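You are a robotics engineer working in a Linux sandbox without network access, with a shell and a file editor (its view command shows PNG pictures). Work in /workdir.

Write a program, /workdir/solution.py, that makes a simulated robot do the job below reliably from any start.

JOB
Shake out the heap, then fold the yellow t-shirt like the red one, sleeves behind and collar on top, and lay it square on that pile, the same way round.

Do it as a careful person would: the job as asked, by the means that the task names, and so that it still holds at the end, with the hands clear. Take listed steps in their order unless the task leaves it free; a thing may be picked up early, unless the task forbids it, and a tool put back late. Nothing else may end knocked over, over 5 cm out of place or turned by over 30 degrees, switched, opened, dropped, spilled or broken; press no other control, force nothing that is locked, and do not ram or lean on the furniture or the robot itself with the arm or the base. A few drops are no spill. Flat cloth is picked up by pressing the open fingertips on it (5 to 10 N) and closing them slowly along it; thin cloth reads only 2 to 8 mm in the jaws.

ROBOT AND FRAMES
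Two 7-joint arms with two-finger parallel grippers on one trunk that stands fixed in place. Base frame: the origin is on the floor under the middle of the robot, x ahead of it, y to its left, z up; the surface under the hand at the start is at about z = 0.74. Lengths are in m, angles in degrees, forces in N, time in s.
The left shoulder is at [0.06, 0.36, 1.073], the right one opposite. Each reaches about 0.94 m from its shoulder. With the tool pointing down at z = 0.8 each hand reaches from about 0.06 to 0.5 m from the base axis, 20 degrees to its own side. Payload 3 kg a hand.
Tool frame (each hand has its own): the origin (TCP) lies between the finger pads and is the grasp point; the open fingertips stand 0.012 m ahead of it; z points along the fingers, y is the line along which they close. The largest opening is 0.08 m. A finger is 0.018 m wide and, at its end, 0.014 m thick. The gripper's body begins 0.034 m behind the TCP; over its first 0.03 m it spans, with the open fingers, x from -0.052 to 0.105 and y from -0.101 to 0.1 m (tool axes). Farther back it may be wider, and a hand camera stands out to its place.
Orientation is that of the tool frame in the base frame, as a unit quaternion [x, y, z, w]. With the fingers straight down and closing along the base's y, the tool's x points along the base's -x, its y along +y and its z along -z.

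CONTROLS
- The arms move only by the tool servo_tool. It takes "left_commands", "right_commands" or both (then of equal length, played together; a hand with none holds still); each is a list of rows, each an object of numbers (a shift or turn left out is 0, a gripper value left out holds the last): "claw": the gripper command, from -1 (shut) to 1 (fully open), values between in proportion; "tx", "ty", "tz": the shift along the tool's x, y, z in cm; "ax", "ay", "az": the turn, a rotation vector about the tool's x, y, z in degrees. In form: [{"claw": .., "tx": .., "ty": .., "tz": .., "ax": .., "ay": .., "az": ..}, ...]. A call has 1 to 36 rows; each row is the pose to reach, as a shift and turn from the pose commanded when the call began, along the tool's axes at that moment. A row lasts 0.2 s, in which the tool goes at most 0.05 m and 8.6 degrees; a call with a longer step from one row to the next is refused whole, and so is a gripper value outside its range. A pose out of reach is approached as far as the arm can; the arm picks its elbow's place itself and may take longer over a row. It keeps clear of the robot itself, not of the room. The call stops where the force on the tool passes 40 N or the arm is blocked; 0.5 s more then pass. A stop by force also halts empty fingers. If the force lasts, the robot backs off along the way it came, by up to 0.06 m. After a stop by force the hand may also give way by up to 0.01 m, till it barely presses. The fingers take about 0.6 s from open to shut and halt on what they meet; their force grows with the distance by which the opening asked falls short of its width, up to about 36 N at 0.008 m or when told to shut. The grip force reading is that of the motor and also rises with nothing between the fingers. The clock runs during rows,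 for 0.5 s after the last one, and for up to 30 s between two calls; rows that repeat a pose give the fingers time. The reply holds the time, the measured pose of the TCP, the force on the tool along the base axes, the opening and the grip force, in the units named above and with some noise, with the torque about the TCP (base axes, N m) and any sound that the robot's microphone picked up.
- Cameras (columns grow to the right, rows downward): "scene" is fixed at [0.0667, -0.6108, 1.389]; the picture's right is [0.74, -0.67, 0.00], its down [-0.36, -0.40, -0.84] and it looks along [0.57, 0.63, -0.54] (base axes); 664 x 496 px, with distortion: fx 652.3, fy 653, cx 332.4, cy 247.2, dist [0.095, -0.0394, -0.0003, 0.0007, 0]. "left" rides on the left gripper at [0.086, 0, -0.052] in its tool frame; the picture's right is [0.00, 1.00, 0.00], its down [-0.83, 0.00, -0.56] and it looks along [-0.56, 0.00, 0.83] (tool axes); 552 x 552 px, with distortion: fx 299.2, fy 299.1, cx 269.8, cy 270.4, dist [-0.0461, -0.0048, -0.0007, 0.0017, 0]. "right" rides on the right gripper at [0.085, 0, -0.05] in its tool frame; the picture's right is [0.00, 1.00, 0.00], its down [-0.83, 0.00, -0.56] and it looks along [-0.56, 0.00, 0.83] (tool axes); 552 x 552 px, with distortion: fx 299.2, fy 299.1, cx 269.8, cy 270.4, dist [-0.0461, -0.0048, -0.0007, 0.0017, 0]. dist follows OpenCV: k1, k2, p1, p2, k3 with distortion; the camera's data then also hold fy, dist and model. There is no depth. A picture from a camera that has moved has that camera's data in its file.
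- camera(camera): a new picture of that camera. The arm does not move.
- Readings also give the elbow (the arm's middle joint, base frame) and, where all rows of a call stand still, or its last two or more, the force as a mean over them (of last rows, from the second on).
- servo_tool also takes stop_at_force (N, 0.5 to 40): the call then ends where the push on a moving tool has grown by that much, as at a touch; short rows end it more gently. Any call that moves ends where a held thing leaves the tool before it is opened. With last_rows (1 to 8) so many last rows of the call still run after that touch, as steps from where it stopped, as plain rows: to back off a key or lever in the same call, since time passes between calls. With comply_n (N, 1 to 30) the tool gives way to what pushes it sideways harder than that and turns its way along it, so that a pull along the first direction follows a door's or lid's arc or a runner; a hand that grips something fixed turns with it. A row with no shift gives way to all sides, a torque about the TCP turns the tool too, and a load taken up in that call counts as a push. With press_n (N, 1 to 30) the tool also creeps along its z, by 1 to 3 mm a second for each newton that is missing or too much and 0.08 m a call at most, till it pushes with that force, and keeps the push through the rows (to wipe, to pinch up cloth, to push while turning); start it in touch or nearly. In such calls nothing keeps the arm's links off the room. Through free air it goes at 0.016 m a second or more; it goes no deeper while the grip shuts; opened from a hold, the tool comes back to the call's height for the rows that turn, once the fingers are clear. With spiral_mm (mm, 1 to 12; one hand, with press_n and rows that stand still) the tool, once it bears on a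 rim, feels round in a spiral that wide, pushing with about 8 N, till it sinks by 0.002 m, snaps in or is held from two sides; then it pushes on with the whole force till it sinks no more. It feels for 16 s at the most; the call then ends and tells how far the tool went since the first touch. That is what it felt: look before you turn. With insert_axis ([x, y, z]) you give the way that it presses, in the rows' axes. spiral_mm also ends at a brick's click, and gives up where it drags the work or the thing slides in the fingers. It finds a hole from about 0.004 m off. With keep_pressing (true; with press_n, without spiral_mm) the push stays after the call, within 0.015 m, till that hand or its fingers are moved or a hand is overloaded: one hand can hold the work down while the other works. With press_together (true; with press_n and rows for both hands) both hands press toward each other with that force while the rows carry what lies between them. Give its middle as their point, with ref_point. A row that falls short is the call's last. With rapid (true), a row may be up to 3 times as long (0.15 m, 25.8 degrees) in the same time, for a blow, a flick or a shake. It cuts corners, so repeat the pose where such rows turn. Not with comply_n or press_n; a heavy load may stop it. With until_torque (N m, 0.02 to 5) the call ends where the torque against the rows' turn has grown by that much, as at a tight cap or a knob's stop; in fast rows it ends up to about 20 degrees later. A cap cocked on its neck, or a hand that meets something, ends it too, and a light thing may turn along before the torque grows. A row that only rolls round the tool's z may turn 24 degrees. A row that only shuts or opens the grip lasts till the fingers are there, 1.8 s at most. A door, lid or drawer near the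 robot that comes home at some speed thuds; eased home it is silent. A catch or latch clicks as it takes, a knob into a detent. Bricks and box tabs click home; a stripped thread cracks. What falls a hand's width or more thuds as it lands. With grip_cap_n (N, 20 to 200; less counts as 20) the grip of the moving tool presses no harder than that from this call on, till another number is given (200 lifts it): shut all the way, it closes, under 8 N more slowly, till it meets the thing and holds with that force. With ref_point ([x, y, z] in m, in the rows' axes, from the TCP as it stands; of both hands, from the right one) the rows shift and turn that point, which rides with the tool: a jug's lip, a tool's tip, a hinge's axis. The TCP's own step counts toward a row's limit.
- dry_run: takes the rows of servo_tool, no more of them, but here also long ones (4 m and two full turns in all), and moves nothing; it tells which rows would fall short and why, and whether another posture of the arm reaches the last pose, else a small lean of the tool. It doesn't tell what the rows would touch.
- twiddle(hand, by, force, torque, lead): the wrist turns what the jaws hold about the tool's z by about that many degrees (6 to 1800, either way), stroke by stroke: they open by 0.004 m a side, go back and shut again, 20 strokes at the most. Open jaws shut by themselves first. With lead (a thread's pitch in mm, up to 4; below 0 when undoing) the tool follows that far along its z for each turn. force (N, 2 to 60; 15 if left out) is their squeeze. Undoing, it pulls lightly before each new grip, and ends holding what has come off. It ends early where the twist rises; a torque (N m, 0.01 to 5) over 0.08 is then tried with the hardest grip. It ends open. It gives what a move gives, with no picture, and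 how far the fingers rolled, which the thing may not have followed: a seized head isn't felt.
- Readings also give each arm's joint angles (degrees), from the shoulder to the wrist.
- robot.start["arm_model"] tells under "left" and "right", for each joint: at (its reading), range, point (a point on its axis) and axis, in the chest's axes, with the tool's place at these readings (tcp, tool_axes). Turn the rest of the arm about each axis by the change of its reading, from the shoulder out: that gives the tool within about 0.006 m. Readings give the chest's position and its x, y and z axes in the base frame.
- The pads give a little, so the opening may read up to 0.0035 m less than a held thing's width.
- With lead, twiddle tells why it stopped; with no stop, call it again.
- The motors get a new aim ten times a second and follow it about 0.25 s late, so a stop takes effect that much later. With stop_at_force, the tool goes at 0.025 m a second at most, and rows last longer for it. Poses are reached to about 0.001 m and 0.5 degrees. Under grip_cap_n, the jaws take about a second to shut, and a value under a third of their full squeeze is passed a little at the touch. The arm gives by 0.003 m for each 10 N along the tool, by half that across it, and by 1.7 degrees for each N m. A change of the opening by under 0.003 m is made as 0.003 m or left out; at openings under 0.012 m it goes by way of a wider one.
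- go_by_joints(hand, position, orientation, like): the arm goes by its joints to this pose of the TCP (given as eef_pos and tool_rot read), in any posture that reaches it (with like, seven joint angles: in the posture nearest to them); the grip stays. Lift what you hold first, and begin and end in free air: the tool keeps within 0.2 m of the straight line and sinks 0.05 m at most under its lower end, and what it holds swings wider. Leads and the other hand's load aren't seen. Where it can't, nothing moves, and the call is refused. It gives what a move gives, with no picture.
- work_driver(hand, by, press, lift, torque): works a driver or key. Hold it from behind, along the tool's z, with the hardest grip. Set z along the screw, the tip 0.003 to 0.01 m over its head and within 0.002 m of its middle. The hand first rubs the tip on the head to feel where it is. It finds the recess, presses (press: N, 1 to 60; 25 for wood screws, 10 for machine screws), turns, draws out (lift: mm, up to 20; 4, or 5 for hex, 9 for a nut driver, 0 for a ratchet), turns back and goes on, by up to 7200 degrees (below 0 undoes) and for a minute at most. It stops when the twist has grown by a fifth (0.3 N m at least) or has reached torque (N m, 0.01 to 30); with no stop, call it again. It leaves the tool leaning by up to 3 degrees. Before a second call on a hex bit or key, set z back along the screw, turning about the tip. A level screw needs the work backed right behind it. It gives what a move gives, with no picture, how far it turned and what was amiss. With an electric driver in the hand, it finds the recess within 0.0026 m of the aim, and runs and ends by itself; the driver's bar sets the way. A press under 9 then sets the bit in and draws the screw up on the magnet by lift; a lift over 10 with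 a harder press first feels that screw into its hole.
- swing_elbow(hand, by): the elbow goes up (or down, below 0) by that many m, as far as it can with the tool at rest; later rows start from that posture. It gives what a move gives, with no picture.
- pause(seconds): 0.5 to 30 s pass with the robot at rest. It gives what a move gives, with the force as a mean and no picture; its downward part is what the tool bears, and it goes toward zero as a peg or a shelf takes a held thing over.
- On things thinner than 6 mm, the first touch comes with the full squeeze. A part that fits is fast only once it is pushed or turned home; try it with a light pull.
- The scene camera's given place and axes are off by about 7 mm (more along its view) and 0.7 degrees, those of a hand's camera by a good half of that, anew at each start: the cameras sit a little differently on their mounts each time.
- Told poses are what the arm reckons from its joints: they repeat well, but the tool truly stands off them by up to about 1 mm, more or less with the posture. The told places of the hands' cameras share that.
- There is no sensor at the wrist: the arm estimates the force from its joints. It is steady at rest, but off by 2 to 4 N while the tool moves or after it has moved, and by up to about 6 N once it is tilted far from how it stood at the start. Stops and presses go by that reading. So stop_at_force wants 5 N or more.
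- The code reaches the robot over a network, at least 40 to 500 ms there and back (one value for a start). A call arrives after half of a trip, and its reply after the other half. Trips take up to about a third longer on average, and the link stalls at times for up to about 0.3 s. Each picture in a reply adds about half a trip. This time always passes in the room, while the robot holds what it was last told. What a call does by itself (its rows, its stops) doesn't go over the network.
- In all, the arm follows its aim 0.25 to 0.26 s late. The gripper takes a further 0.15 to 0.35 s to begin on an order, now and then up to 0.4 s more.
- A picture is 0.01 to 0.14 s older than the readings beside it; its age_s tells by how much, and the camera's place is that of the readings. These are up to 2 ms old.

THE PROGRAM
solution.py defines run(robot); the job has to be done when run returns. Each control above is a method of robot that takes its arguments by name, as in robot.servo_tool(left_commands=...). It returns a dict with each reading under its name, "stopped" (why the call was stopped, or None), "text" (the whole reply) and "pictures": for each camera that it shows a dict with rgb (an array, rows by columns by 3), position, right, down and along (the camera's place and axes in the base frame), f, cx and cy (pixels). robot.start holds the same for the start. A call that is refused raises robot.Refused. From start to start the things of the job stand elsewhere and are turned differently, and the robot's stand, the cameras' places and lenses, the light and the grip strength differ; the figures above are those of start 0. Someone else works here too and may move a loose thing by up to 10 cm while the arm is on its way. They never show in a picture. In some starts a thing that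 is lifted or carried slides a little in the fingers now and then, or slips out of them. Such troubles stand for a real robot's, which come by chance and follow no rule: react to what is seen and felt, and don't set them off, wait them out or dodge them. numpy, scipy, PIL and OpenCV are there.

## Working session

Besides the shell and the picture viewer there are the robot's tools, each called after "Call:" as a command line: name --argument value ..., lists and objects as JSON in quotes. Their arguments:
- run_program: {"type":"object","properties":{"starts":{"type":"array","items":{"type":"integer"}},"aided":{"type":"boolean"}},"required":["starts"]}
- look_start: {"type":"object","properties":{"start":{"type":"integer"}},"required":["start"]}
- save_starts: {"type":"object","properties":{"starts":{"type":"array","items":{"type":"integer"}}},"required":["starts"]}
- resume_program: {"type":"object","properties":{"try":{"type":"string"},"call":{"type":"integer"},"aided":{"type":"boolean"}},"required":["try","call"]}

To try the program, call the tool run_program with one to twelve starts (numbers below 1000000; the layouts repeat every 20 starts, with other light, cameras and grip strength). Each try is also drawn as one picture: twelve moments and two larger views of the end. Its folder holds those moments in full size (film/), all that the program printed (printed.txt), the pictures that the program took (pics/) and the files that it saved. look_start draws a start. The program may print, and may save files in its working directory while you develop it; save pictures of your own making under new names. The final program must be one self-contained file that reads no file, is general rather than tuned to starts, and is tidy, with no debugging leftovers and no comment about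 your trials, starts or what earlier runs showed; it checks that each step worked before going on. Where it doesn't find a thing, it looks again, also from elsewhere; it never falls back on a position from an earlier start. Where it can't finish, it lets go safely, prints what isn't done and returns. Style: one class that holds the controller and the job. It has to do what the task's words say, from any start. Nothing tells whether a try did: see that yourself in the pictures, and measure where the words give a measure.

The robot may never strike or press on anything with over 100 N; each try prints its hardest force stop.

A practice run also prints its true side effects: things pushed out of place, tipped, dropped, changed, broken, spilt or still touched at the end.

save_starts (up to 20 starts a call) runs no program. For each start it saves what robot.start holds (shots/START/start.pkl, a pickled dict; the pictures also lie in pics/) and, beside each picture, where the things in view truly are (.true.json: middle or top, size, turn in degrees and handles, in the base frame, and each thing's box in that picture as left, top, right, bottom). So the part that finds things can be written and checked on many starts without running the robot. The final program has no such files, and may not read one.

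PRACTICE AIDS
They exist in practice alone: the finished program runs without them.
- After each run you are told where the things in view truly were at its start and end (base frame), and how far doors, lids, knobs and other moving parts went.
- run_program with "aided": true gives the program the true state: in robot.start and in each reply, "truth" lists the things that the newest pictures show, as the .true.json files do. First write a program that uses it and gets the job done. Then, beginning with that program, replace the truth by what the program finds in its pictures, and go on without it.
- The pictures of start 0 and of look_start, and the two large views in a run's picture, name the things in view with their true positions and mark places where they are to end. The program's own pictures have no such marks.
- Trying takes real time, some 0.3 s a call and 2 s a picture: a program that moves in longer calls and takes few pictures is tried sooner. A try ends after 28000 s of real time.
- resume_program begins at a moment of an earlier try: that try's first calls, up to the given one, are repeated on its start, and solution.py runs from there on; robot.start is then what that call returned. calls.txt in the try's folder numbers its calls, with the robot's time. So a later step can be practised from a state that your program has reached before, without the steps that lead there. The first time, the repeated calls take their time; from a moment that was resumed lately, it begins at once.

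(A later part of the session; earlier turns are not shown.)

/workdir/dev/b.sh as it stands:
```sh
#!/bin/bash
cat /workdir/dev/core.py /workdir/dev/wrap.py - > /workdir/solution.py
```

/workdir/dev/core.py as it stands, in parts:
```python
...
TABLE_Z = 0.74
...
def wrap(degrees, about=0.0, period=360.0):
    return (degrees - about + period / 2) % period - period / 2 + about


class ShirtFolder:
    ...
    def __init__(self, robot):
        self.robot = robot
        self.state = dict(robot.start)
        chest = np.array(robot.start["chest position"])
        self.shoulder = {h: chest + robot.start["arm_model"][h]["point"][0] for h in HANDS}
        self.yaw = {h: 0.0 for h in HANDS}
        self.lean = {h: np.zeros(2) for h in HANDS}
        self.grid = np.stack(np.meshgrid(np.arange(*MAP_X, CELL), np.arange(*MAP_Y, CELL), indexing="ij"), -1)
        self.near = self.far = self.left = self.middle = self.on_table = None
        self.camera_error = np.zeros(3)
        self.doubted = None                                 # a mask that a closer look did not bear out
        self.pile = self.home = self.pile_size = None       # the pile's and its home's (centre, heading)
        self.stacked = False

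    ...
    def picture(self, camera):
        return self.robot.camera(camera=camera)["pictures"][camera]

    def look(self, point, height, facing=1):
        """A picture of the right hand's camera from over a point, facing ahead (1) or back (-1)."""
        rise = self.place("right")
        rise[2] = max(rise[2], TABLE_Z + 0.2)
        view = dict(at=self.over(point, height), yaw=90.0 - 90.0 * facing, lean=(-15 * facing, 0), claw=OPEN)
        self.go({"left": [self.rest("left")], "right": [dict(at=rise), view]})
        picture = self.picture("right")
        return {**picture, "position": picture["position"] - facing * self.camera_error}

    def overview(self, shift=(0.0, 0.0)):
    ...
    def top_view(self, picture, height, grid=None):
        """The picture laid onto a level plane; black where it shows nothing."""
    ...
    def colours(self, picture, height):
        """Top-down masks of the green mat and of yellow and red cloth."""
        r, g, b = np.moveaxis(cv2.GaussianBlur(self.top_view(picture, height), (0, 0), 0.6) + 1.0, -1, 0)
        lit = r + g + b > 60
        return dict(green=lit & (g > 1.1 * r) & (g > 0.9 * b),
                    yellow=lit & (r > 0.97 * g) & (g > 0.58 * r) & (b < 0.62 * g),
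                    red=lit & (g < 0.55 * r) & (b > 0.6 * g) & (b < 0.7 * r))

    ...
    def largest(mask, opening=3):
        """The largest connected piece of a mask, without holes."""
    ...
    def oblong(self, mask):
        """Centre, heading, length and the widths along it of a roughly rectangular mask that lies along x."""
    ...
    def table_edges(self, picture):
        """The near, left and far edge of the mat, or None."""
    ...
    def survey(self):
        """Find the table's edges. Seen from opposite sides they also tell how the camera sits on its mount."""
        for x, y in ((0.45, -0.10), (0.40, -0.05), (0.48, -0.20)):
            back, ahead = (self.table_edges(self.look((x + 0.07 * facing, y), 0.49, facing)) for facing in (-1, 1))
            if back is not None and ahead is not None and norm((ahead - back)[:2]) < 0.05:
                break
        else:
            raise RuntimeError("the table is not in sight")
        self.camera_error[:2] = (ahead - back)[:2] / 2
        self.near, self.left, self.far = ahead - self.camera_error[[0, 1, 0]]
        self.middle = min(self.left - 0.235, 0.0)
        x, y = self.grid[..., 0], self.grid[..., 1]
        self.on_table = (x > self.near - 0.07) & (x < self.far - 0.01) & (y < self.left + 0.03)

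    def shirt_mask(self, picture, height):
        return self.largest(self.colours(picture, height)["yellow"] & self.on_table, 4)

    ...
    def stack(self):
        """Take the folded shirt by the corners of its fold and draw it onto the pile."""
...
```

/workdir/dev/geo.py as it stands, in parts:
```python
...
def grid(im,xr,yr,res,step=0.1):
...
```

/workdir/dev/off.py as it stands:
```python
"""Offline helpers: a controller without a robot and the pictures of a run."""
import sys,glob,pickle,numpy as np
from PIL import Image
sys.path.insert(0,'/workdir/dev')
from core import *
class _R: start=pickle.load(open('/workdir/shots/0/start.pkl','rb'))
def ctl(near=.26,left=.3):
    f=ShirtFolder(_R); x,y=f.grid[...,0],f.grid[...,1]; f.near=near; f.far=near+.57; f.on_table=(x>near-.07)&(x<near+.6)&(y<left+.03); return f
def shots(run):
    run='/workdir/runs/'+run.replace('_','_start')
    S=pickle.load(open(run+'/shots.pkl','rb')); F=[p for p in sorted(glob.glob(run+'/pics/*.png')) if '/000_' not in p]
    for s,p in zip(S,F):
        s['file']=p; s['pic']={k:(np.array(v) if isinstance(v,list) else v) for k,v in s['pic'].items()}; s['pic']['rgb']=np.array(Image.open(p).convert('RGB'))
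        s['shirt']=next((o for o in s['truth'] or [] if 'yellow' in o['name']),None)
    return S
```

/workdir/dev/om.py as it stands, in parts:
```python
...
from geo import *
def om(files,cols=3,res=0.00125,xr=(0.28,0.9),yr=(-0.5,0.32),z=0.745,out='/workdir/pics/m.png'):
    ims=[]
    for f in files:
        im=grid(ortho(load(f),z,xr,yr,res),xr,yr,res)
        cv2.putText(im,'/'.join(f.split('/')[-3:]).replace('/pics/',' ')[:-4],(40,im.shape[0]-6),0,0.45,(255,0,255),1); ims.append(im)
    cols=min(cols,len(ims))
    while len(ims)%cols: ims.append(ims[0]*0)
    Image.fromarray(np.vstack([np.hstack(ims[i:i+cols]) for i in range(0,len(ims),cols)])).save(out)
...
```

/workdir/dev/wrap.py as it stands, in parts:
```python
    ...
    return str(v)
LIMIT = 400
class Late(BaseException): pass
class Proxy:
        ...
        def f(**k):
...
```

```bash
cd /workdir; cut -c1-420 runs/022_start21/log.txt; for s in 22 27; do grep -E "^pile|= survey|get_ready" runs/022_start$s/log.txt | cut -c1-300; done; ls runs/022_start21/pics
```

```text
1 look/survey t=3.6 r=3 L[0.38,0.42,1.1] F[-0.9,1.4,-0.6] g80.1 j10,-13 R[0.379,-0.1,1.23] F[-0.7,0.8,-1.0] g80.1 j50,-14 
2 CAM 1 right look/survey 0.2 top 0.851 [[0.451, -0.085, 0.741], [0.523, -0.076, 0.741], [0.579, -0.179, 0.741], [0.475, -0.004, 0.741]] [0.614, -0.102, 0.745]
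3 look/survey t=7.6 r=8 L[0.381,0.42,1.1] F[-0.6,1.8,-0.6] g80.1 j10,-13 R[0.52,-0.1,1.229] F[-0.2,1.2,-0.5] g80.1 j26,7 
4 CAM 2 right look/survey 0.2 top 0.851 [[0.451, -0.085, 0.741], [0.523, -0.076, 0.741], [0.579, -0.179, 0.741], [0.475, -0.004, 0.741]] [0.614, -0.102, 0.745]
  = survey  [0.313,0.893,0.312,[-0.003,0.014,0.0]]
5 look/see_pile t=10.7 r=12 L[0.379,0.42,1.1] F[-0.3,1.1,-0.1] g80.1 j10,-13 R[0.482,-0.45,1.1] F[0.6,0.3,-0.1] g80.1 j11,-7 
6 CAM 3 right look/see_pile 0.2 top 0.851 [[0.451, -0.085, 0.741], [0.523, -0.076, 0.741], [0.579, -0.179, 0.741], [0.475, -0.004, 0.741]] [0.614, -0.102, 0.745]
  = oblong  {centre=[0.472,-0.532] heading=15.989 length=0.213 widths=[0.166,0.167,0.167,0.168,0.17,0.171,0.172,0.171,0.171,0.173,0.173,0.173,0.173,0.172,0.172]}
pile (array([ 0.47165646, -0.53241319]), np.float64(15.989333163076985)) (0.21283880374790082, 0.17142189545522926) [('folded red t-shirt', None, None)]
7 look/see_shirt t=13.8 r=18 L[0.38,0.42,1.1] F[-0.3,1.2,0.0] g80.1 j10,-13 R[0.554,-0.04,1.23] F[-0.8,0.0,-0.6] g80.1 j28,7 
8 CAM 4 right look/see_shirt 0.2 top 0.851 [[0.451, -0.085, 0.741], [0.523, -0.076, 0.741], [0.579, -0.179, 0.741], [0.475, -0.004, 0.741]] [0.614, -0.102, 0.745]
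9 get_ready t=17.0 r=25 L[0.5,0.238,0.97] F[-1.0,2.0,-0.4] g80.1 j34,-4 R[0.501,-0.24,0.97] F[-0.1,-0.3,-0.6] g80.1 j20,-1 
10 get_ready t=18.7 r=28 L[0.5,0.24,0.97] F[-1.1,1.7,-2.0] g80.1 j20,-1 R[0.501,-0.24,0.97] F[-0.1,0.3,0.4] g80.1 j20,-1 
11 get_ready t=23.2 r=35 L[0.5,0.24,0.97] F[-1.9,1.7,-1.3] g80.1 j20,-1 R[0.5,-0.24,0.97] F[-0.3,-0.2,-0.3] g80.1 j-82,-50 
{'stopped': None, 'text': 'time: 23.2\nleft_eef_pos: [0.5004, 0.2402, 0.9696]\nleft_tool_rot: [0.708, 0.706, 0.0, -0.001]\nleft_contact_force: [-1.9, 1.7, -1.3]\nleft_ft_torque: [0.08, -0.05, 0.05]\nleft_finger_gap: 0.0801\nleft_grasp_force: 0.1\nleft_joint angles: [20.2, -7.1, -5.0, 143.2, -1.0, 44.0, -74.1]\nleft_elbow: [0.1029, 0.3519, 1.397]\nright_eef_pos: [0.5001, -0.2401, 0.97]\nright_tool_rot: [-0.706, 0.708,
12 CAM 5 scene  0.2 top 0.851 [[0.451, -0.085, 0.741], [0.523, -0.076, 0.741], [0.579, -0.179, 0.741], [0.475, -0.004, 0.741]] [0.614, -0.102, 0.745]
13 look/see_shirt t=27.0 r=41 L[0.378,0.419,1.1] F[-1.2,1.5,-1.5] g80.1 j-3,-5 R[0.552,-0.041,1.231] F[1.3,0.6,0.2] g80.1 j-18,-16 
14 CAM 6 right look/see_shirt 0.2 top 0.851 [[0.451, -0.085, 0.741], [0.523, -0.076, 0.741], [0.579, -0.179, 0.741], [0.475, -0.004, 0.741]] [0.614, -0.102, 0.745]
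[-17.8, 28.9, 68.0, 72.0, -15.7, 106.1, 46.3]
15 get_ready t=30.2 r=47 R[0.5,-0.241,0.97] F[0.3,-0.2,0.0] g80.1 j-83,-48 
16 get_ready t=34.5 r=53 L[0.379,0.42,1.1] F[-0.9,0.6,0.1] g80.1 j-3,-4 R[0.5,-0.24,0.97] F[1.0,0.2,0.2] g80.1 j13,0 
[13.4, -7.2, 1.9, 143.3, 0.2, 44.0, -75.0] time: 34.5
left_eef_pos: [0.379, 0.4195, 1.0997]
left_tool_rot: [0.382, 0.924, 0.0, 0.001]
left_contact_force: [-0.9, 0.6, 0.1]
left_ft_torque: [-0.05, 0.05, -0.1]
left_finger_gap: 0.0801
left_grasp_force: 0.1
left_joint angles: [-3.3, -42.7, -6.3, 152.6, -4.5, 70.0, -51.3]
left_elbow: [-0.0951, 0.3599, 1.361]
right_eef_pos: [0.4998, -0.2398, 0.9703]
right_tool_rot: [0.708, -0.707, 0.001, 0.001]
right_contact_force: [1.0, 0.2, 0.2]
right_ft_torque: [0.03, 0.15, -0.2]
right_finger_gap: 0.0801
right_grasp_force: 0.0
right_joint angles: [13.4, -7.2, 1.9, 143.3, 0.2, 44.0, -75.0]
right_elbow: [0.0999, -0.3479, 1.3969]
chest position: [0.0001, 0.0002, 1.0731]
chest axes: [[1.0, 0.0, -0.0001], [0.0, 1.0, -0.0001], [0.0001, 0.0001, 1.0]]
  = survey  [0.262,0.843,0.315,[-0.006,-0.003,0.0]]
pile (array([ 0.43476535, -0.42375126]), np.float64(14.96968031790841)) (0.2113287452946896, 0.17173234989336172) [('folded red t-shirt', None, None)]
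9 get_ready t=13.8 r=20 L[0.501,0.241,0.969] F[0.8,-0.2,-0.8] g80.0 j33,-4 R[0.5,-0.241,0.971] F[0.2,0.4,-0.7] g80.0 j18,-0 
10 get_ready t=15.2 r=24 L[0.5,0.24,0.969] F[0.7,-0.6,-1.6] g80.0 j16,0 R[0.501,-0.24,0.971] F[0.5,-1.0,0.1] g80.0 j18,-0 
11 get_ready t=19.2 r=31 L[0.5,0.24,0.97] F[0.4,-0.1,-1.6] g80.0 j16,-0 R[0.5,-0.24,0.969] F[-0.6,0.9,-0.4] g80.0 j-82,-50 
15 get_ready t=24.6 r=41 R[0.5,-0.24,0.97] F[0.2,1.1,0.7] g80.0 j-83,-48 
16 get_ready t=28.6 r=48 L[0.379,0.419,1.099] F[1.1,-0.1,-1.3] g80.0 j-4,-4 R[0.5,-0.24,0.97] F[0.9,0.8,0.0] g80.0 j10,1 
  = survey  [0.314,0.889,0.164,[0.002,0.0,0.0]]
pile (array([ 0.46667284, -0.56055651]), np.float64(-6.394416714479918)) (0.2104024490494253, 0.170949925864144) [('folded red t-shirt', None, None)]
9 get_ready t=15.2 r=24 L[0.501,0.241,0.969] F[-0.3,0.7,-1.7] g79.9 j46,-6 R[0.5,-0.241,0.971] F[0.1,0.8,-0.6] g79.9 j15,0 
10 get_ready t=17.1 r=28 L[0.5,0.24,0.97] F[-0.8,0.7,-1.8] g79.9 j15,0 R[0.5,-0.241,0.97] F[-0.6,0.6,-1.1] g79.9 j15,0 
11 get_ready t=21.8 r=34 L[0.5,0.24,0.97] F[-0.5,0.8,-2.5] g79.9 j15,0 R[0.5,-0.239,0.97] F[-0.1,0.4,-0.7] g79.9 j-82,-50 
15 get_ready t=27.2 r=44 R[0.498,-0.24,0.97] F[-0.8,-1.1,-0.7] g79.9 j-83,-49 
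16 get_ready t=31.4 r=51 L[0.379,0.42,1.1] F[-1.3,0.6,-2.4] g79.9 j-3,-5 R[0.499,-0.24,0.97] F[-0.2,0.5,0.4] g79.9 j10,1 
000_left.json
000_left.png
000_right.json
000_right.png
000_scene.json
000_scene.png
002_right.json
002_right.png
005_right.json
005_right.png
007_right.json
007_right.png
010_right.json
010_right.png
015_scene.json
015_scene.png
017_right.json
017_right.png
```

```bash
cd /workdir; python - <<'E'
import sys; sys.path.insert(0,'dev')
from off import *
for r in ('022_21','022_22','022_27'):
    S=shots(r); f=ctl(); 
    e=[f.table_edges(s['pic']) for s in S[:2]]
    c=[f.grid[f.shirt_mask(s['pic'],0.03)].mean(0) for s in S[:2]]
    p=S[0]['pic']['position']; h=p[2]-.74
    sh=(e[1]-e[0])/2; sl=1+((e[1]-p[[0,1,0]])/h)**2
    print(r,[np.round(s['pic']['position'],3) for s in S[:2]],'edges',np.round(sh*1000,1),'slant corrected',np.round(sh/sl*1000,1),'heap',np.round((c[1]-c[0])/2*1000,1))
    raw=f.oblong(f.largest(f.colours(S[2]['pic'],.042)['red'],5))['centre']
    t=[o for o in S[2]['truth'] if 'red' in o['name']][0]; print('  raw pile err',np.round((raw-np.array(t['position'] if 'position' in t else t['center'] if 'center' in t else [v for k,v in t.items() if 'mid' in k or 'cent' in k][0])[:2])*1000,1))
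E
```

```text
022_21 [array([ 0.449, -0.1  ,  1.302]), array([ 0.45 , -0.101,  1.301])] edges [-2.9 14.  92.8] slant corrected [-2.7  8.9 57.5] heap [-2.7  9.2]
  raw pile err [-4.7  4.5]
022_22 [array([ 0.451, -0.1  ,  1.302]), array([ 0.449, -0.1  ,  1.302])] edges [-5.9 -3.  66.7] slant corrected [-5.3 -2.  45.3] heap [-5.  -3.3]
  raw pile err [-10.   -4.8]
022_27 [array([ 0.45 , -0.1  ,  1.302]), array([ 0.45 , -0.101,  1.302])] edges [ 2.4  0.4 93.3] slant corrected [ 2.3  0.3 57.7] heap [2.7 0.9]
  raw pile err [-3.2  2.8]
```

View /workdir/runs/022_start21/pics/015_scene.png

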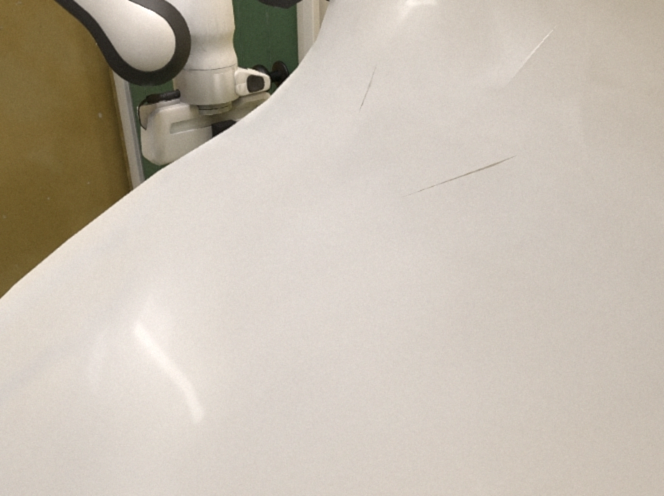

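```bash
cd /workdir; grep -o "right_elbow[^\\]*" runs/022_start21/log.txt | head -3; python - <<'E'
s=open('dev/core.py').read()
s=s.replace('''        self.camera_error = np.zeros(3)
''','''        self.camera_tilt = np.zeros(3)                      # how far the right camera sees amiss, per m of height
''')
s=s.replace('''        return {**picture, "position": picture["position"] - facing * self.camera_error}
''','''        error = facing * self.camera_tilt * (picture["position"][2] - TABLE_Z)
        return {**picture, "position": picture["position"] - error}
''')
s=s.replace('''        self.camera_error[:2] = (ahead - back)[:2] / 2
        self.near, self.left, self.far = ahead - self.camera_error[[0, 1, 0]]
''','''        error, height = (ahead - back)[:2] / 2, 0.56
        self.camera_tilt[:2] = error * height / (height ** 2 + (ahead[:2] - (x, y)) ** 2)
        self.near, self.left, self.far = ahead - error[[0, 1, 0]]
''')
open('dev/core.py','w').write(s)
s=open('dev/wrap.py').read().replace('camera_error','camera_tilt'); open('dev/wrap.py','w').write(s)
E
dev/b.sh </dev/null; python dev/mock2.py 0.256 0.216 -0.6 2>&1 | tail -30
```

```text
right_elbow: [0.1699, -0.5551, 1.3109]
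right_elbow': [0.1699, -0.5551, 1.3109], 'chest position': [-0.0, 0.0001, 1.0731], 'chest axes': [[1.0, -0.0001, 0.0], [0.0001, 1.0, 0.0], [0.0, 0.0, 1.0]], "left joints allow a turn about the tool's z of": [140.0, -190.0], "right joints allow a turn about the tool's z of": [190.0, -140.0]}
right_elbow: [0.0999, -0.3479, 1.3969]
let_go/let_go/spread             clear 0.209 l7-l7       at [0.7,0.14,0.77][0.7,-0.17,0.77] lim 41 r2=58 wall -0.003 dq 5 sw 5 35
let_go/let_go/spread             clear 0.209 l7-l7       at [0.67,0.14,0.76][0.67,-0.17,0.76] lim 25 r2=74 wall -0.003 dq 5 sw 4 60
pinch/flap/fold_across           clear 0.086 l7-l7       at [0.3,0.06,0.77][0.3,-0.09,0.77] lim 9 r4=165 wall 0.239 dq 46 sw 6 21
push_pile/push/slide_pile        clear 0.390 hand-bulge  at [0.38,0.42,1.1][0.33,-0.14,0.77] lim -12 r6=-45 wall 0.357 dq 25 sw 11 45
look/see_pile/slide_pile         clear 0.239 hand-hand   at [0.38,0.42,1.1][0.33,-0.01,1.1] lim -64 r6=-97 wall 0.239 dq 16 sw 11 80
look/see_shirt/stack             clear 0.239 hand-hand   at [0.38,0.42,1.1][0.33,-0.01,1.1] lim -97 r6=-130 wall 0.143 dq 31 sw 11 109
get_ready/pinch/stack            clear 0.294 l7-l6       at [0.5,0.24,0.97][0.5,-0.24,0.97] lim -95 r6=-128 wall 0.114 dq 22 sw 1 117
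Done: the yellow t-shirt lies folded on the pile.
stage 10 time 260.69999999999527 least clearance 0.05626871548693073
```

```bash
cd /workdir; sed -i 's/^LIMIT = 400/LIMIT = 340/' dev/wrap.py; dev/b.sh </dev/null
```

```text
(no output)
```

Call:
run_program --starts '[20,21,22,23,24,25,27,28,30,34,35,37]' --aided true

```text
start 20: the program ran to its end; ended at 255 s after 120 calls; force stops 0; side effects: tee pile was pushed out of place; picture: runs/023_start20/film.png
truly, at the start (base frame, m): yellow t-shirt middle [0.53, -0.131, 0.772], its own corners (two of the hem, then the upper outer ends) [[0.451, -0.136, 0.741], [0.523, -0.126, 0.741], [0.579, -0.229, 0.741], [0.475, -0.054, 0.741]], the middle of its top edge [0.614, -0.153, 0.745], 20% lying open; folded red t-shirt middle [0.483, -0.464, 0.771], turned -95.0 degrees; folded blue t-shirt middle [0.493, -0.466, 0.75], turned -98.0 degrees
truly, at the end (base frame, m): yellow t-shirt middle [0.397, -0.007, 0.795], its own corners (two of the hem, then the upper outer ends) [[0.484, 0.041, 0.791], [0.486, -0.025, 0.793], [0.402, -0.077, 0.8], [0.399, -0.007, 0.787]], the middle of its top edge [0.495, -0.01, 0.789], 26% lying open
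Trouble: a move was cut short
Trouble: a move was cut short
Trouble: a move was cut short
Not done: the yellow t-shirt does not lie neatly folded on the pile.

start 21: the program ran to its end; ended at 342 s after 146 calls; force stops 0; side effects: none; picture: runs/023_start21/film.png
truly, at the start (base frame, m): yellow t-shirt middle [0.53, -0.08, 0.772], its own corners (two of the hem, then the upper outer ends) [[0.451, -0.085, 0.741], [0.523, -0.076, 0.741], [0.579, -0.179, 0.741], [0.475, -0.004, 0.741]], the middle of its top edge [0.614, -0.102, 0.745], 20% lying open; folded red t-shirt middle [0.473, -0.523, 0.771], turned -76.0 degrees; folded blue t-shirt middle [0.483, -0.511, 0.75], turned -79.0 degrees
truly, at the end (base frame, m): yellow t-shirt middle [0.46, -0.521, 0.794], its own corners (two of the hem, then the upper outer ends) [[0.538, -0.472, 0.798], [0.534, -0.543, 0.791], [0.522, -0.532, 0.791], [0.42, -0.45, 0.796]], the middle of its top edge [0.566, -0.482, 0.783], 29% lying open; folded red t-shirt middle [0.471, -0.519, 0.771], turned -78.0 degrees; folded blue t-shirt middle [0.479, -0.512, 0.75], turned -78.0 degrees; mug middle [0.17, -0.71, 0.847], turned 110.0 degrees; duster middle [0.641, -0.765, 0.773], its own corners [[0.747, -0.793, 0.754], [0.702, -0.73, 0.745], [0.577, -0.699, 0.745], [0.65, -0.882, 0.805]], 22% lying open; green washing tub middle [0.761, -0.486, 0.782], turned -90.0 degrees
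Trouble: a move was cut short
Trouble: the pile is not in sight
dev time limit

start 22: the program ran to its end; ended at 347 s after 130 calls; force stops 3, the hardest at 40 N; side effects: tee pile was pushed out of place; picture: runs/023_start22/film.png
truly, at the start (base frame, m): yellow t-shirt middle [0.48, -0.081, 0.772], its own corners (two of the hem, then the upper outer ends) [[0.401, -0.086, 0.741], [0.473, -0.076, 0.741], [0.529, -0.179, 0.741], [0.425, -0.004, 0.741]], the middle of its top edge [0.564, -0.103, 0.745], 20% lying open; folded red t-shirt middle [0.439, -0.422, 0.771], turned -76.0 degrees; folded blue t-shirt middle [0.449, -0.409, 0.75], turned -78.0 degrees
truly, at the end (base frame, m): yellow t-shirt middle [0.349, 0.003, 0.792], its own corners (two of the hem, then the upper outer ends) [[0.441, 0.031, 0.791], [0.445, -0.038, 0.791], [0.357, 0.02, 0.786], [0.339, 0.114, 0.755]], the middle of its top edge [0.459, -0.002, 0.789], 30% lying open; folded blue t-shirt middle [0.366, 0.007, 0.75], turned -92.0 degrees; folded red t-shirt middle [0.358, 0.007, 0.771], turned -93.0 degrees
dev time limit

start 23: the program ran to its end; ended at 342 s after 157 calls; force stops 4, the hardest at 42 N; side effects: tee pile was pushed out of place; screen cloth is still touched; picture: runs/023_start23/film.png
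truly, at the start (base frame, m): yellow t-shirt middle [0.48, -0.131, 0.772], its own corners (two of the hem, then the upper outer ends) [[0.401, -0.135, 0.741], [0.473, -0.126, 0.741], [0.53, -0.229, 0.741], [0.425, -0.054, 0.741]], the middle of its top edge [0.564, -0.152, 0.745], 20% lying open; light switch rocker middle [0.833, 0.1, 1.193], turned to 7.0 degrees (shut -7.0, open 7.0); folded red t-shirt middle [0.417, -0.557, 0.771], turned -100.0 degrees; folded blue t-shirt middle [0.426, -0.559, 0.75], turned -103.0 degrees; green washing tub middle [0.727, -0.562, 0.782], turned -89.0 degrees
truly, at the end (base frame, m): yellow t-shirt middle [0.352, -0.016, 0.793], its own corners (two of the hem, then the upper outer ends) [[0.443, 0.011, 0.79], [0.44, -0.041, 0.791], [0.36, -0.06, 0.79], [0.363, -0.027, 0.802]], the middle of its top edge [0.453, -0.008, 0.789], 29% lying open; duster middle [0.718, -0.825, 0.763], its own corners [[0.793, -0.812, 0.75], [0.768, -0.781, 0.745], [0.651, -0.811, 0.745], [0.682, -0.967, 0.817]], 25% lying open; white tub middle [0.699, -0.864, 0.778], turned -88.0 degrees; green washing tub middle [0.724, -0.543, 0.782], turned -92.0 degrees
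truly, parts that move: light switch rocker turns from -7 (shut) to 7 (open) degrees: 7 at the start, 7 to 7 on the way, 7 at the end
dev time limit

start 24: the program ran to its end; ended at 256 s after 124 calls; force stops 0; side effects: tee pile was pushed out of place; picture: runs/023_start24/film.png
truly, at the start (base frame, m): yellow t-shirt middle [0.53, -0.18, 0.772], its own corners (two of the hem, then the upper outer ends) [[0.451, -0.185, 0.741], [0.523, -0.176, 0.741], [0.58, -0.279, 0.741], [0.475, -0.104, 0.741]], the middle of its top edge [0.614, -0.202, 0.745], 20% lying open; folded red t-shirt middle [0.475, -0.555, 0.771], turned -87.0 degrees; folded blue t-shirt middle [0.486, -0.55, 0.75], turned -90.0 degrees; green washing tub middle [0.777, -0.587, 0.782], turned -93.0 degrees
truly, at the end (base frame, m): yellow t-shirt middle [0.41, -0.033, 0.794], its own corners (two of the hem, then the upper outer ends) [[0.494, -0.018, 0.794], [0.5, -0.056, 0.792], [0.422, -0.035, 0.786], [0.442, 0.001, 0.79]], the middle of its top edge [0.513, -0.034, 0.789], 28% lying open
Trouble: a move was cut short
Trouble: a move was cut short
Trouble: a move was cut short
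Not done: the yellow t-shirt does not lie neatly folded on the pile.

start 25: the program ran to its end; ended at 343 s after 147 calls; force stops 0; side effects: child tee is still touched; picture: runs/023_start25/film.png
truly, at the start (base frame, m): yellow t-shirt middle [0.474, -0.149, 0.772], its own corners (two of the hem, then the upper outer ends) [[0.553, -0.144, 0.741], [0.481, -0.154, 0.741], [0.425, -0.051, 0.741], [0.529, -0.226, 0.741]], the middle of its top edge [0.39, -0.127, 0.745], 20% lying open; folded red t-shirt middle [0.433, -0.584, 0.771], turned -68.0 degrees; folded blue t-shirt middle [0.441, -0.576, 0.75], turned -70.0 degrees
truly, at the end (base frame, m): yellow t-shirt middle [0.62, -0.005, 0.754], its own corners (two of the hem, then the upper outer ends) [[0.704, 0.018, 0.752], [0.697, -0.046, 0.756], [0.608, -0.091, 0.758], [0.648, -0.017, 0.747]], the middle of its top edge [0.665, -0.007, 0.774], 25% lying open
dev time limit

start 27: the program ran to its end; ended at 340 s after 153 calls; force stops 0; side effects: none; picture: runs/023_start27/film.png
truly, at the start (base frame, m): yellow t-shirt middle [0.524, -0.249, 0.772], its own corners (two of the hem, then the upper outer ends) [[0.603, -0.244, 0.741], [0.531, -0.254, 0.741], [0.475, -0.151, 0.741], [0.579, -0.326, 0.741]], the middle of its top edge [0.44, -0.227, 0.745], 20% lying open; folded red t-shirt middle [0.472, -0.563, 0.771], turned -98.0 degrees; folded blue t-shirt middle [0.482, -0.567, 0.75], turned -100.0 degrees
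truly, at the end (base frame, m): yellow t-shirt middle [0.484, -0.563, 0.793], its own corners (two of the hem, then the upper outer ends) [[0.566, -0.568, 0.79], [0.556, -0.593, 0.794], [0.501, -0.575, 0.793], [0.521, -0.564, 0.788]], the middle of its top edge [0.591, -0.584, 0.786], 30% lying open; folded red t-shirt middle [0.493, -0.559, 0.771], turned -99.0 degrees; duster middle [0.65, -0.901, 0.773], its own corners [[0.756, -0.932, 0.754], [0.712, -0.867, 0.745], [0.588, -0.833, 0.745], [0.656, -1.018, 0.805]], 22% lying open; mug middle [0.17, -0.86, 0.847], turned 110.0 degrees; folded blue t-shirt middle [0.503, -0.568, 0.75], turned -100.0 degrees; white tub middle [0.681, -0.912, 0.777], turned -87.0 degrees
dev time limit

start 28: the program ran to its end; ended at 152 s after 61 calls; force stops 0; side effects: none; picture: runs/023_start28/film.png
truly, at the start (base frame, m): yellow t-shirt middle [0.474, -0.199, 0.772], its own corners (two of the hem, then the upper outer ends) [[0.553, -0.194, 0.741], [0.481, -0.204, 0.741], [0.425, -0.101, 0.741], [0.529, -0.276, 0.741]], the middle of its top edge [0.39, -0.177, 0.745], 20% lying open; folded red t-shirt middle [0.414, -0.604, 0.771], turned -79.0 degrees; folded blue t-shirt middle [0.425, -0.592, 0.75], turned -82.0 degrees
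truly, at the end (base frame, m): yellow t-shirt middle [0.405, -0.071, 0.746], its own corners (two of the hem, then the upper outer ends) [[0.318, 0.197, 0.749], [0.46, -0.047, 0.742], [0.306, -0.324, 0.746], [0.598, 0.043, 0.75]], the middle of its top edge [0.521, -0.201, 0.742], 67% lying open; folded blue t-shirt middle [0.425, -0.592, 0.75], turned -82.0 degrees
Trouble: a move was cut short
Trouble: a move was cut short
Trouble: a move was cut short
Not done: the yellow t-shirt does not lie neatly folded on the pile.

start 30: the program ran to its end; ended at 341 s after 190 calls; force stops 0; side effects: none; picture: runs/023_start30/film.png
truly, at the start (base frame, m): yellow t-shirt middle [0.474, -0.099, 0.772], its own corners (two of the hem, then the upper outer ends) [[0.553, -0.094, 0.741], [0.481, -0.104, 0.741], [0.425, -0.001, 0.741], [0.529, -0.176, 0.741]], the middle of its top edge [0.39, -0.077, 0.745], 20% lying open; folded red t-shirt middle [0.432, -0.51, 0.771], turned -79.0 degrees; folded blue t-shirt middle [0.443, -0.498, 0.75], turned -81.0 degrees
truly, at the end (base frame, m): yellow t-shirt middle [0.422, -0.505, 0.792], its own corners (two of the hem, then the upper outer ends) [[0.502, -0.448, 0.793], [0.519, -0.523, 0.79], [0.415, -0.521, 0.794], [0.461, -0.503, 0.786]], the middle of its top edge [0.535, -0.487, 0.783], 32% lying open; duster middle [0.62, -0.804, 0.773], its own corners [[0.725, -0.837, 0.754], [0.682, -0.772, 0.745], [0.56, -0.734, 0.745], [0.622, -0.921, 0.805]], 21% lying open; mug middle [0.12, -0.71, 0.847], turned 110.0 degrees; white tub middle [0.651, -0.816, 0.777], turned -89.0 degrees; folded red t-shirt middle [0.425, -0.504, 0.771], turned -81.0 degrees
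Trouble: the pile is not in sight
Trouble: the pile is not in sight
dev time limit

start 34: the program ran to its end; ended at 348 s after 120 calls; force stops 0; side effects: tee pile was pushed out of place; picture: runs/023_start34/film.png
truly, at the start (base frame, m): yellow t-shirt middle [0.48, -0.131, 0.772], its own corners (two of the hem, then the upper outer ends) [[0.401, -0.136, 0.741], [0.473, -0.126, 0.741], [0.529, -0.229, 0.741], [0.425, -0.054, 0.741]], the middle of its top edge [0.564, -0.153, 0.745], 20% lying open; folded red t-shirt middle [0.412, -0.573, 0.771], turned -99.0 degrees; green washing tub middle [0.719, -0.531, 0.782], turned -89.0 degrees; folded blue t-shirt middle [0.422, -0.576, 0.75], turned -101.0 degrees
truly, at the end (base frame, m): yellow t-shirt middle [0.349, -0.017, 0.793], its own corners (two of the hem, then the upper outer ends) [[0.427, 0.018, 0.79], [0.421, -0.039, 0.793], [0.384, 0.018, 0.795], [0.381, -0.05, 0.791]], the middle of its top edge [0.455, -0.012, 0.783], 28% lying open; folded blue t-shirt middle [0.369, -0.009, 0.75], turned -86.0 degrees; folded red t-shirt middle [0.354, -0.016, 0.771], turned -86.0 degrees
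truly, parts that move: light switch rocker turns from -7 (shut) to 7 (open) degrees: 7 at the start, 7 to 7 on the way, 7 at the end
dev time limit

start 35: the program ran to its end; ended at 341 s after 191 calls; force stops 3, the hardest at 53 N; side effects: tee pile was pushed out of place; picture: runs/023_start35/film.png
truly, at the start (base frame, m): yellow t-shirt middle [0.474, -0.199, 0.772], its own corners (two of the hem, then the upper outer ends) [[0.553, -0.194, 0.741], [0.481, -0.204, 0.741], [0.425, -0.101, 0.741], [0.529, -0.276, 0.741]], the middle of its top edge [0.39, -0.177, 0.745], 20% lying open; folded red t-shirt middle [0.451, -0.628, 0.771], turned -89.0 degrees; folded blue t-shirt middle [0.461, -0.624, 0.75], turned -92.0 degrees; green washing tub middle [0.727, -0.6, 0.782], turned -87.0 degrees
truly, at the end (base frame, m): yellow t-shirt middle [0.372, -0.023, 0.795], its own corners (two of the hem, then the upper outer ends) [[0.447, -0.012, 0.789], [0.469, -0.049, 0.793], [0.406, -0.056, 0.804], [0.385, 0.016, 0.79]], the middle of its top edge [0.477, -0.032, 0.788], 28% lying open; white tub middle [0.637, -0.909, 0.777], turned -72.0 degrees; duster middle [0.604, -0.909, 0.766], its own corners [[0.713, -0.909, 0.75], [0.65, -0.854, 0.745], [0.523, -0.869, 0.745], [0.666, -1.013, 0.808]], 21% lying open; green washing tub middle [0.727, -0.6, 0.782], turned -87.0 degrees
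Trouble: the pile is not in sight
dev time limit

start 37: the program ran to its end; ended at 288 s after 120 calls; force stops 0; side effects: tee pile was pushed out of place; picture: runs/023_start37/film.png
truly, at the start (base frame, m): yellow t-shirt middle [0.58, -0.131, 0.772], its own corners (two of the hem, then the upper outer ends) [[0.501, -0.136, 0.741], [0.573, -0.126, 0.741], [0.629, -0.229, 0.741], [0.525, -0.054, 0.741]], the middle of its top edge [0.664, -0.153, 0.745], 20% lying open; folded red t-shirt middle [0.517, -0.471, 0.771], turned -91.0 degrees; folded blue t-shirt middle [0.527, -0.469, 0.75], turned -93.0 degrees
truly, at the end (base frame, m): yellow t-shirt middle [0.449, -0.013, 0.795], its own corners (two of the hem, then the upper outer ends) [[0.539, 0.012, 0.791], [0.531, -0.028, 0.791], [0.462, -0.035, 0.799], [0.433, 0.043, 0.794]], the middle of its top edge [0.552, -0.004, 0.787], 26% lying open
Trouble: a move was cut short
Trouble: a move was cut short
Trouble: a move was cut short
Not done: the yellow t-shirt does not lie neatly folded on the pile.
```

```bash
cd /workdir; for s in 20 21 22 23 24 25 27 28 30 34 35 37; do echo "== $s"; grep -E "STOP|reach|REFUSED|  ! |sound|left the" runs/023_start$s/log.txt | cut -c1-330 | head -5; done
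```

```text
== 20
15 pull_taut/spread/lay_flat t=35.2 r=354 L[0.511,0.225,1.169] F[3.0,-2.7,0.0] g3.4 j28,-3 R[0.512,-0.225,1.17] F[-0.1,6.4,0.6] g4.6 j-81,-39 STOP stopped in row 15 (left hand): the force on the tool changed by as much as was asked; the commanded pose now lies on the row's lin
  ! check_packet the folded shirt has not the size of the pile
  ! check_stack the folded shirt has not the size of the pile
103 look/see_pile/slide_pile t=222.1 r=1762 L[0.38,0.42,1.1] F[1.8,1.4,-0.3] g79.7 j6,-10 R[0.768,-0.025,1.1] F[-0.7,1.2,0.6] g79.9 j19,-3  right hand out of reach, approached as far as the arm can: row 6 (row 6: the arm is stretched; short by 0.052 m and 18.0 degrees)
  ! return_pile a move was cut short
== 21
16 pull_taut/spread/lay_flat t=41.5 r=365 L[0.514,0.223,1.169] F[-0.9,-2.8,0.3] g3.3 j15,0 R[0.513,-0.225,1.169] F[0.5,4.9,-0.8] g4.4 j-81,-39 STOP stopped in row 14 (left hand): the force on the tool changed by as much as was asked; the commanded pose now lies on the row's lin
103 look/see_pile/slide_pile t=262.4 r=1895 L[0.381,0.42,1.1] F[-0.5,2.1,-0.9] g80.1 j12,-14 R[0.753,-0.024,1.099] F[-1.0,-0.2,0.1] g80.1 j20,-3  right hand out of reach, approached as far as the arm can: row 5 (row 5: the arm is stretched; short by 0.07 m and 14.0 degrees)
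  ! return_pile a move was cut short
106 look/see_pile/take_off t=268.7 r=1902 L[0.38,0.42,1.1] F[-0.1,-0.1,0.2] g80.1 j12,-14 R[0.749,-0.02,1.099] F[0.4,-0.7,-0.6] g80.1 j19,-4  right hand out of reach, approached as far as the arm can: row 5 (row 5: the arm is stretched; short by 0.072 m and 15.0 degrees)
  ! return_pile the pile is not in sight
== 22
16 pull_taut/spread/lay_flat t=34.7 r=328 L[0.461,0.221,1.169] F[1.8,-3.7,-0.6] g3.6 j17,1 R[0.462,-0.223,1.169] F[0.6,4.8,0.0] g4.4 j-86,-39 STOP stopped in row 14 (right hand): the force on the tool changed by as much as was asked; the commanded pose now lies on the row's li
61 pinch/flap/fold_sides t=130.5 r=1224 R[0.416,-0.212,0.754] F[-1.2,-0.6,0.7] g34.8 j20,-0 STOP stopped in row 10 (right hand): the force on the tool passed its limit at 40 N (the readings are from after the stop); the command
67 pinch/flap/fold_sides t=140.0 r=1274 R[0.417,-0.207,0.755] F[-0.3,0.5,-0.4] g34.8 j21,-2 STOP stopped in row 9 (right hand): the force on the tool passed its limit at 40 N (the readings are from after the stop); the commande
96 push_pile/slide_pile/fetch_pile t=203.2 r=1623 R[0.344,-0.093,0.754] F[0.6,0.5,1.1] g80.0 j21,73 STOP stopped in row 36 (right hand): the force on the tool passed its limit at 40 N (the readings are from after the stop); the command
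  ! check_packet the folded shirt has not the size of the pile
== 23
17 pull_taut/spread/lay_flat t=39.5 r=459 L[0.468,0.228,1.17] F[-0.8,-1.4,-1.7] g3.8 j25,-2 R[0.467,-0.229,1.169] F[-0.8,4.7,-1.6] g4.6 j-86,-39 STOP stopped in row 15 (right hand): the force on the tool changed by as much as was asked; the commanded pose now lies on the row's li
57 pinch/flap/fold_sides t=130.7 r=1177 L[0.407,0.177,0.755] F[-0.3,0.5,1.6] g2.6 j20,-18 STOP stopped in row 19 (left hand): the force on the tool passed its limit at 40 N (the readings are from after the stop); the commande
  ! check_packet the folded shirt has not the size of the pile
  ! check_stack the folded shirt has not the size of the pile
122 push_pile/slide_pile/return_pile t=276.5 r=1942 R[0.733,-0.84,0.775] F[-1.6,2.5,11.7] g80.0 j-29,34 STOP stopped in row 17 (right hand): the force on the tool passed its limit at 41 N (the readings are from after the stop); the command
== 24
16 pull_taut/spread/lay_flat t=34.0 r=306 L[0.515,0.199,1.168] F[0.3,-4.3,1.3] g3.3 j15,1 R[0.514,-0.243,1.169] F[-0.6,5.0,0.2] g3.3 j-84,-40 STOP stopped in row 14 (right hand): the force on the tool changed by as much as was asked; the commanded pose now lies on the row's li
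  ! check_packet the folded shirt has not the size of the pile
  ! check_stack the folded shirt has not the size of the pile
117 look/see_pile/slide_pile t=237.1 r=1715 L[0.38,0.42,1.101] F[1.7,-0.7,-0.2] g79.5 j9,-12 R[0.804,-0.813,1.081] F[1.1,0.1,1.4] g79.9 j-27,2  right hand out of reach, approached as far as the arm can: row 9 (row 9: the arm is stretched; short by 0.007 m and 11.0 degrees)
  ! return_pile a move was cut short
== 25
18 pull_taut/spread/lay_flat t=38.7 r=352 L[0.466,0.22,1.169] F[0.8,-5.5,0.6] g4.3 j16,1 R[0.465,-0.221,1.169] F[-0.7,3.8,0.0] g3.4 j-85,-39 STOP stopped in row 14 (right hand): the force on the tool changed by as much as was asked; the commanded pose now lies on the row's li
66 pull_taut/spread/lay_flat t=149.2 r=1424 L[0.466,0.241,1.169] F[-0.1,-3.0,0.2] g4.0 j16,-0 R[0.466,-0.24,1.17] F[-1.3,4.0,-0.8] g3.4 j-78,-47 STOP stopped in row 4 (right hand): the force on the tool changed by as much as was asked; the commanded pose now lies on the row's lin
== 27
16 pull_taut/spread/lay_flat t=38.0 r=371 L[0.513,0.149,1.171] F[-1.6,-2.6,-2.9] g3.4 j15,2 R[0.512,-0.291,1.171] F[-0.2,4.9,-0.4] g4.3 j-90,-41 STOP stopped in row 14 (right hand): the force on the tool changed by as much as was asked; the commanded pose now lies on the row's li
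== 28
18 pull_taut/spread/lay_flat t=42.4 r=454 L[0.464,0.193,1.17] F[-1.1,-5.0,0.1] g3.5 j18,2 R[0.464,-0.241,1.17] F[-0.9,6.4,0.3] g4.6 j-89,-39 STOP stopped in row 14 (right hand): the force on the tool changed by as much as was asked; the commanded pose now lies on the row's li
57 let_go/spread/lay_flat t=146.8 r=1445 L[0.322,0.182,0.78] F[-0.5,0.8,-1.2] g40.2 j34,-1 R[0.324,-0.321,0.775] F[-0.9,0.5,0.7] g40.3 j-94,-87  right hand out of reach, approached as far as the arm can: row 5 (row 5: the arm would meet the robot's body; short by 0.003 m and 0.0 degrees)
58 look/see_shirt/lay_flat t=148.4 r=1451 L[0.337,0.242,0.86] F[-0.9,1.4,0.9] g80.0 j25,-2 R[0.323,-0.32,0.776] F[-0.2,1.3,-0.1] g40.3 j-94,-87  right hand out of reach, approached as far as the arm can: row 1 (row 1: the arm would meet the robot's body; short by 0.041 m and 3.0 degrees)
  ! lay_flat a move was cut short
59 look/see_shirt/lay_flat t=149.6 r=1457 L[0.35,0.301,0.939] F[-1.5,0.3,0.7] g80.0 j19,-7 R[0.324,-0.32,0.776] F[-0.6,-0.3,0.3] g40.3 j-94,-87  right hand out of reach, approached as far as the arm can: row 1 (row 1: the arm would meet the robot's body; short by 0.055 m and 3.0 degrees)
== 30
16 pull_taut/spread/lay_flat t=34.7 r=301 L[0.463,0.23,1.169] F[-1.3,-4.5,-1.6] g3.2 j16,1 R[0.461,-0.23,1.169] F[0.1,4.9,-0.4] g4.0 j-87,-39 STOP stopped in row 15 (left hand): the force on the tool changed by as much as was asked; the commanded pose now lies on the row's lin
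  ! return_pile the pile is not in sight
  ! return_pile the pile is not in sight
== 34
18 pull_taut/spread/lay_flat t=40.1 r=381 L[0.462,0.226,1.169] F[-0.2,-4.1,-0.6] g2.7 j17,0 R[0.462,-0.228,1.17] F[-0.6,5.4,-0.4] g4.3 j-87,-39 STOP stopped in row 15 (right hand): the force on the tool changed by as much as was asked; the commanded pose now lies on the row's li
== 35
18 pull_taut/spread/lay_flat t=35.5 r=368 L[0.467,0.193,1.169] F[-1.1,-4.3,-0.8] g3.6 j17,2 R[0.465,-0.235,1.17] F[-0.4,3.4,0.0] g5.1 j-88,-38 STOP stopped in row 14 (right hand): the force on the tool changed by as much as was asked; the commanded pose now lies on the row's li
  ! check_packet the folded shirt has not the size of the pile
  ! check_stack the folded shirt has not the size of the pile
144 push_pile/slide_pile/return_pile t=285.4 r=2021 R[0.687,-0.93,0.81] F[-1.1,0.5,5.1] g80.1 j-36,38 STOP stopped in row 6 (right hand): the force on the tool passed its limit at 53 N (the readings are from after the stop); the commande
150 push_pile/slide_pile/return_pile t=293.4 r=2045 R[0.681,-0.922,0.782] F[-2.5,2.2,-6.9] g80.1 j-37,35 STOP stopped in row 6 (right hand): the force on the tool passed its limit at 47 N (the readings are from after the stop); the commande
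== 37
16 pull_taut/spread/lay_flat t=39.7 r=336 L[0.562,0.225,1.17] F[1.5,-3.8,-1.3] g3.7 j13,0 R[0.561,-0.224,1.169] F[-0.6,6.2,0.7] g5.2 j-74,-38 STOP stopped in row 15 (left hand): the force on the tool changed by as much as was asked; the commanded pose now lies on the row's lin
  ! check_packet the folded shirt has not the size of the pile
  ! check_stack the folded shirt has not the size of the pile
103 look/see_pile/slide_pile t=247.1 r=1716 L[0.381,0.419,1.1] F[0.7,-0.5,0.4] g79.9 j8,-11 R[0.815,0.023,1.1] F[0.2,0.9,-0.7] g79.9 j22,-2  right hand out of reach, approached as far as the arm can: row 7 (row 7: the arm is stretched; short by 0.025 m and 15.0 degrees)
  ! return_pile a move was cut short
```

```bash
cd /workdir; cat > dev/fin.py <<'E'
"""fin.py run -> montage of the check_stack pictures, centred on the pile"""
import sys,glob; sys.path.insert(0,'/workdir/dev')
from off import *
who=sys.argv[2] if len(sys.argv)>2 else 'check_stack'; h=float(sys.argv[3]) if len(sys.argv)>3 else .06
T=[]
for d in sorted(glob.glob(f'/workdir/runs/{sys.argv[1]}_start*'),key=lambda d:int(d.split('start')[1])):
    k=d.split('start')[1]; f=ctl()
    for s in [s for s in shots(f'{sys.argv[1]}_{k}') if who in s['who'] and s['cam']=='right' and 'look' in s['who']][-1:]:
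        c=f.grid[f.shirt_mask(s['pic'],h)].mean(0)
        g=np.stack(np.meshgrid(c[0]+np.linspace(.16,-.16,400),c[1]+np.linspace(.14,-.14,350),indexing='ij'),-1)
        t=f.top_view(s['pic'],h,g).clip(0,255).astype('u1'); cv2.putText(t,k,(5,20),0,.7,(255,255,255),2); T.append(t)
while len(T)%4: T.append(T[0]*0)
Image.fromarray(np.vstack([np.hstack(T[i:i+4]) for i in range(0,len(T),4)])).save('/workdir/pics/m.png')
E
python dev/fin.py 023
```

```text
(no output)
```

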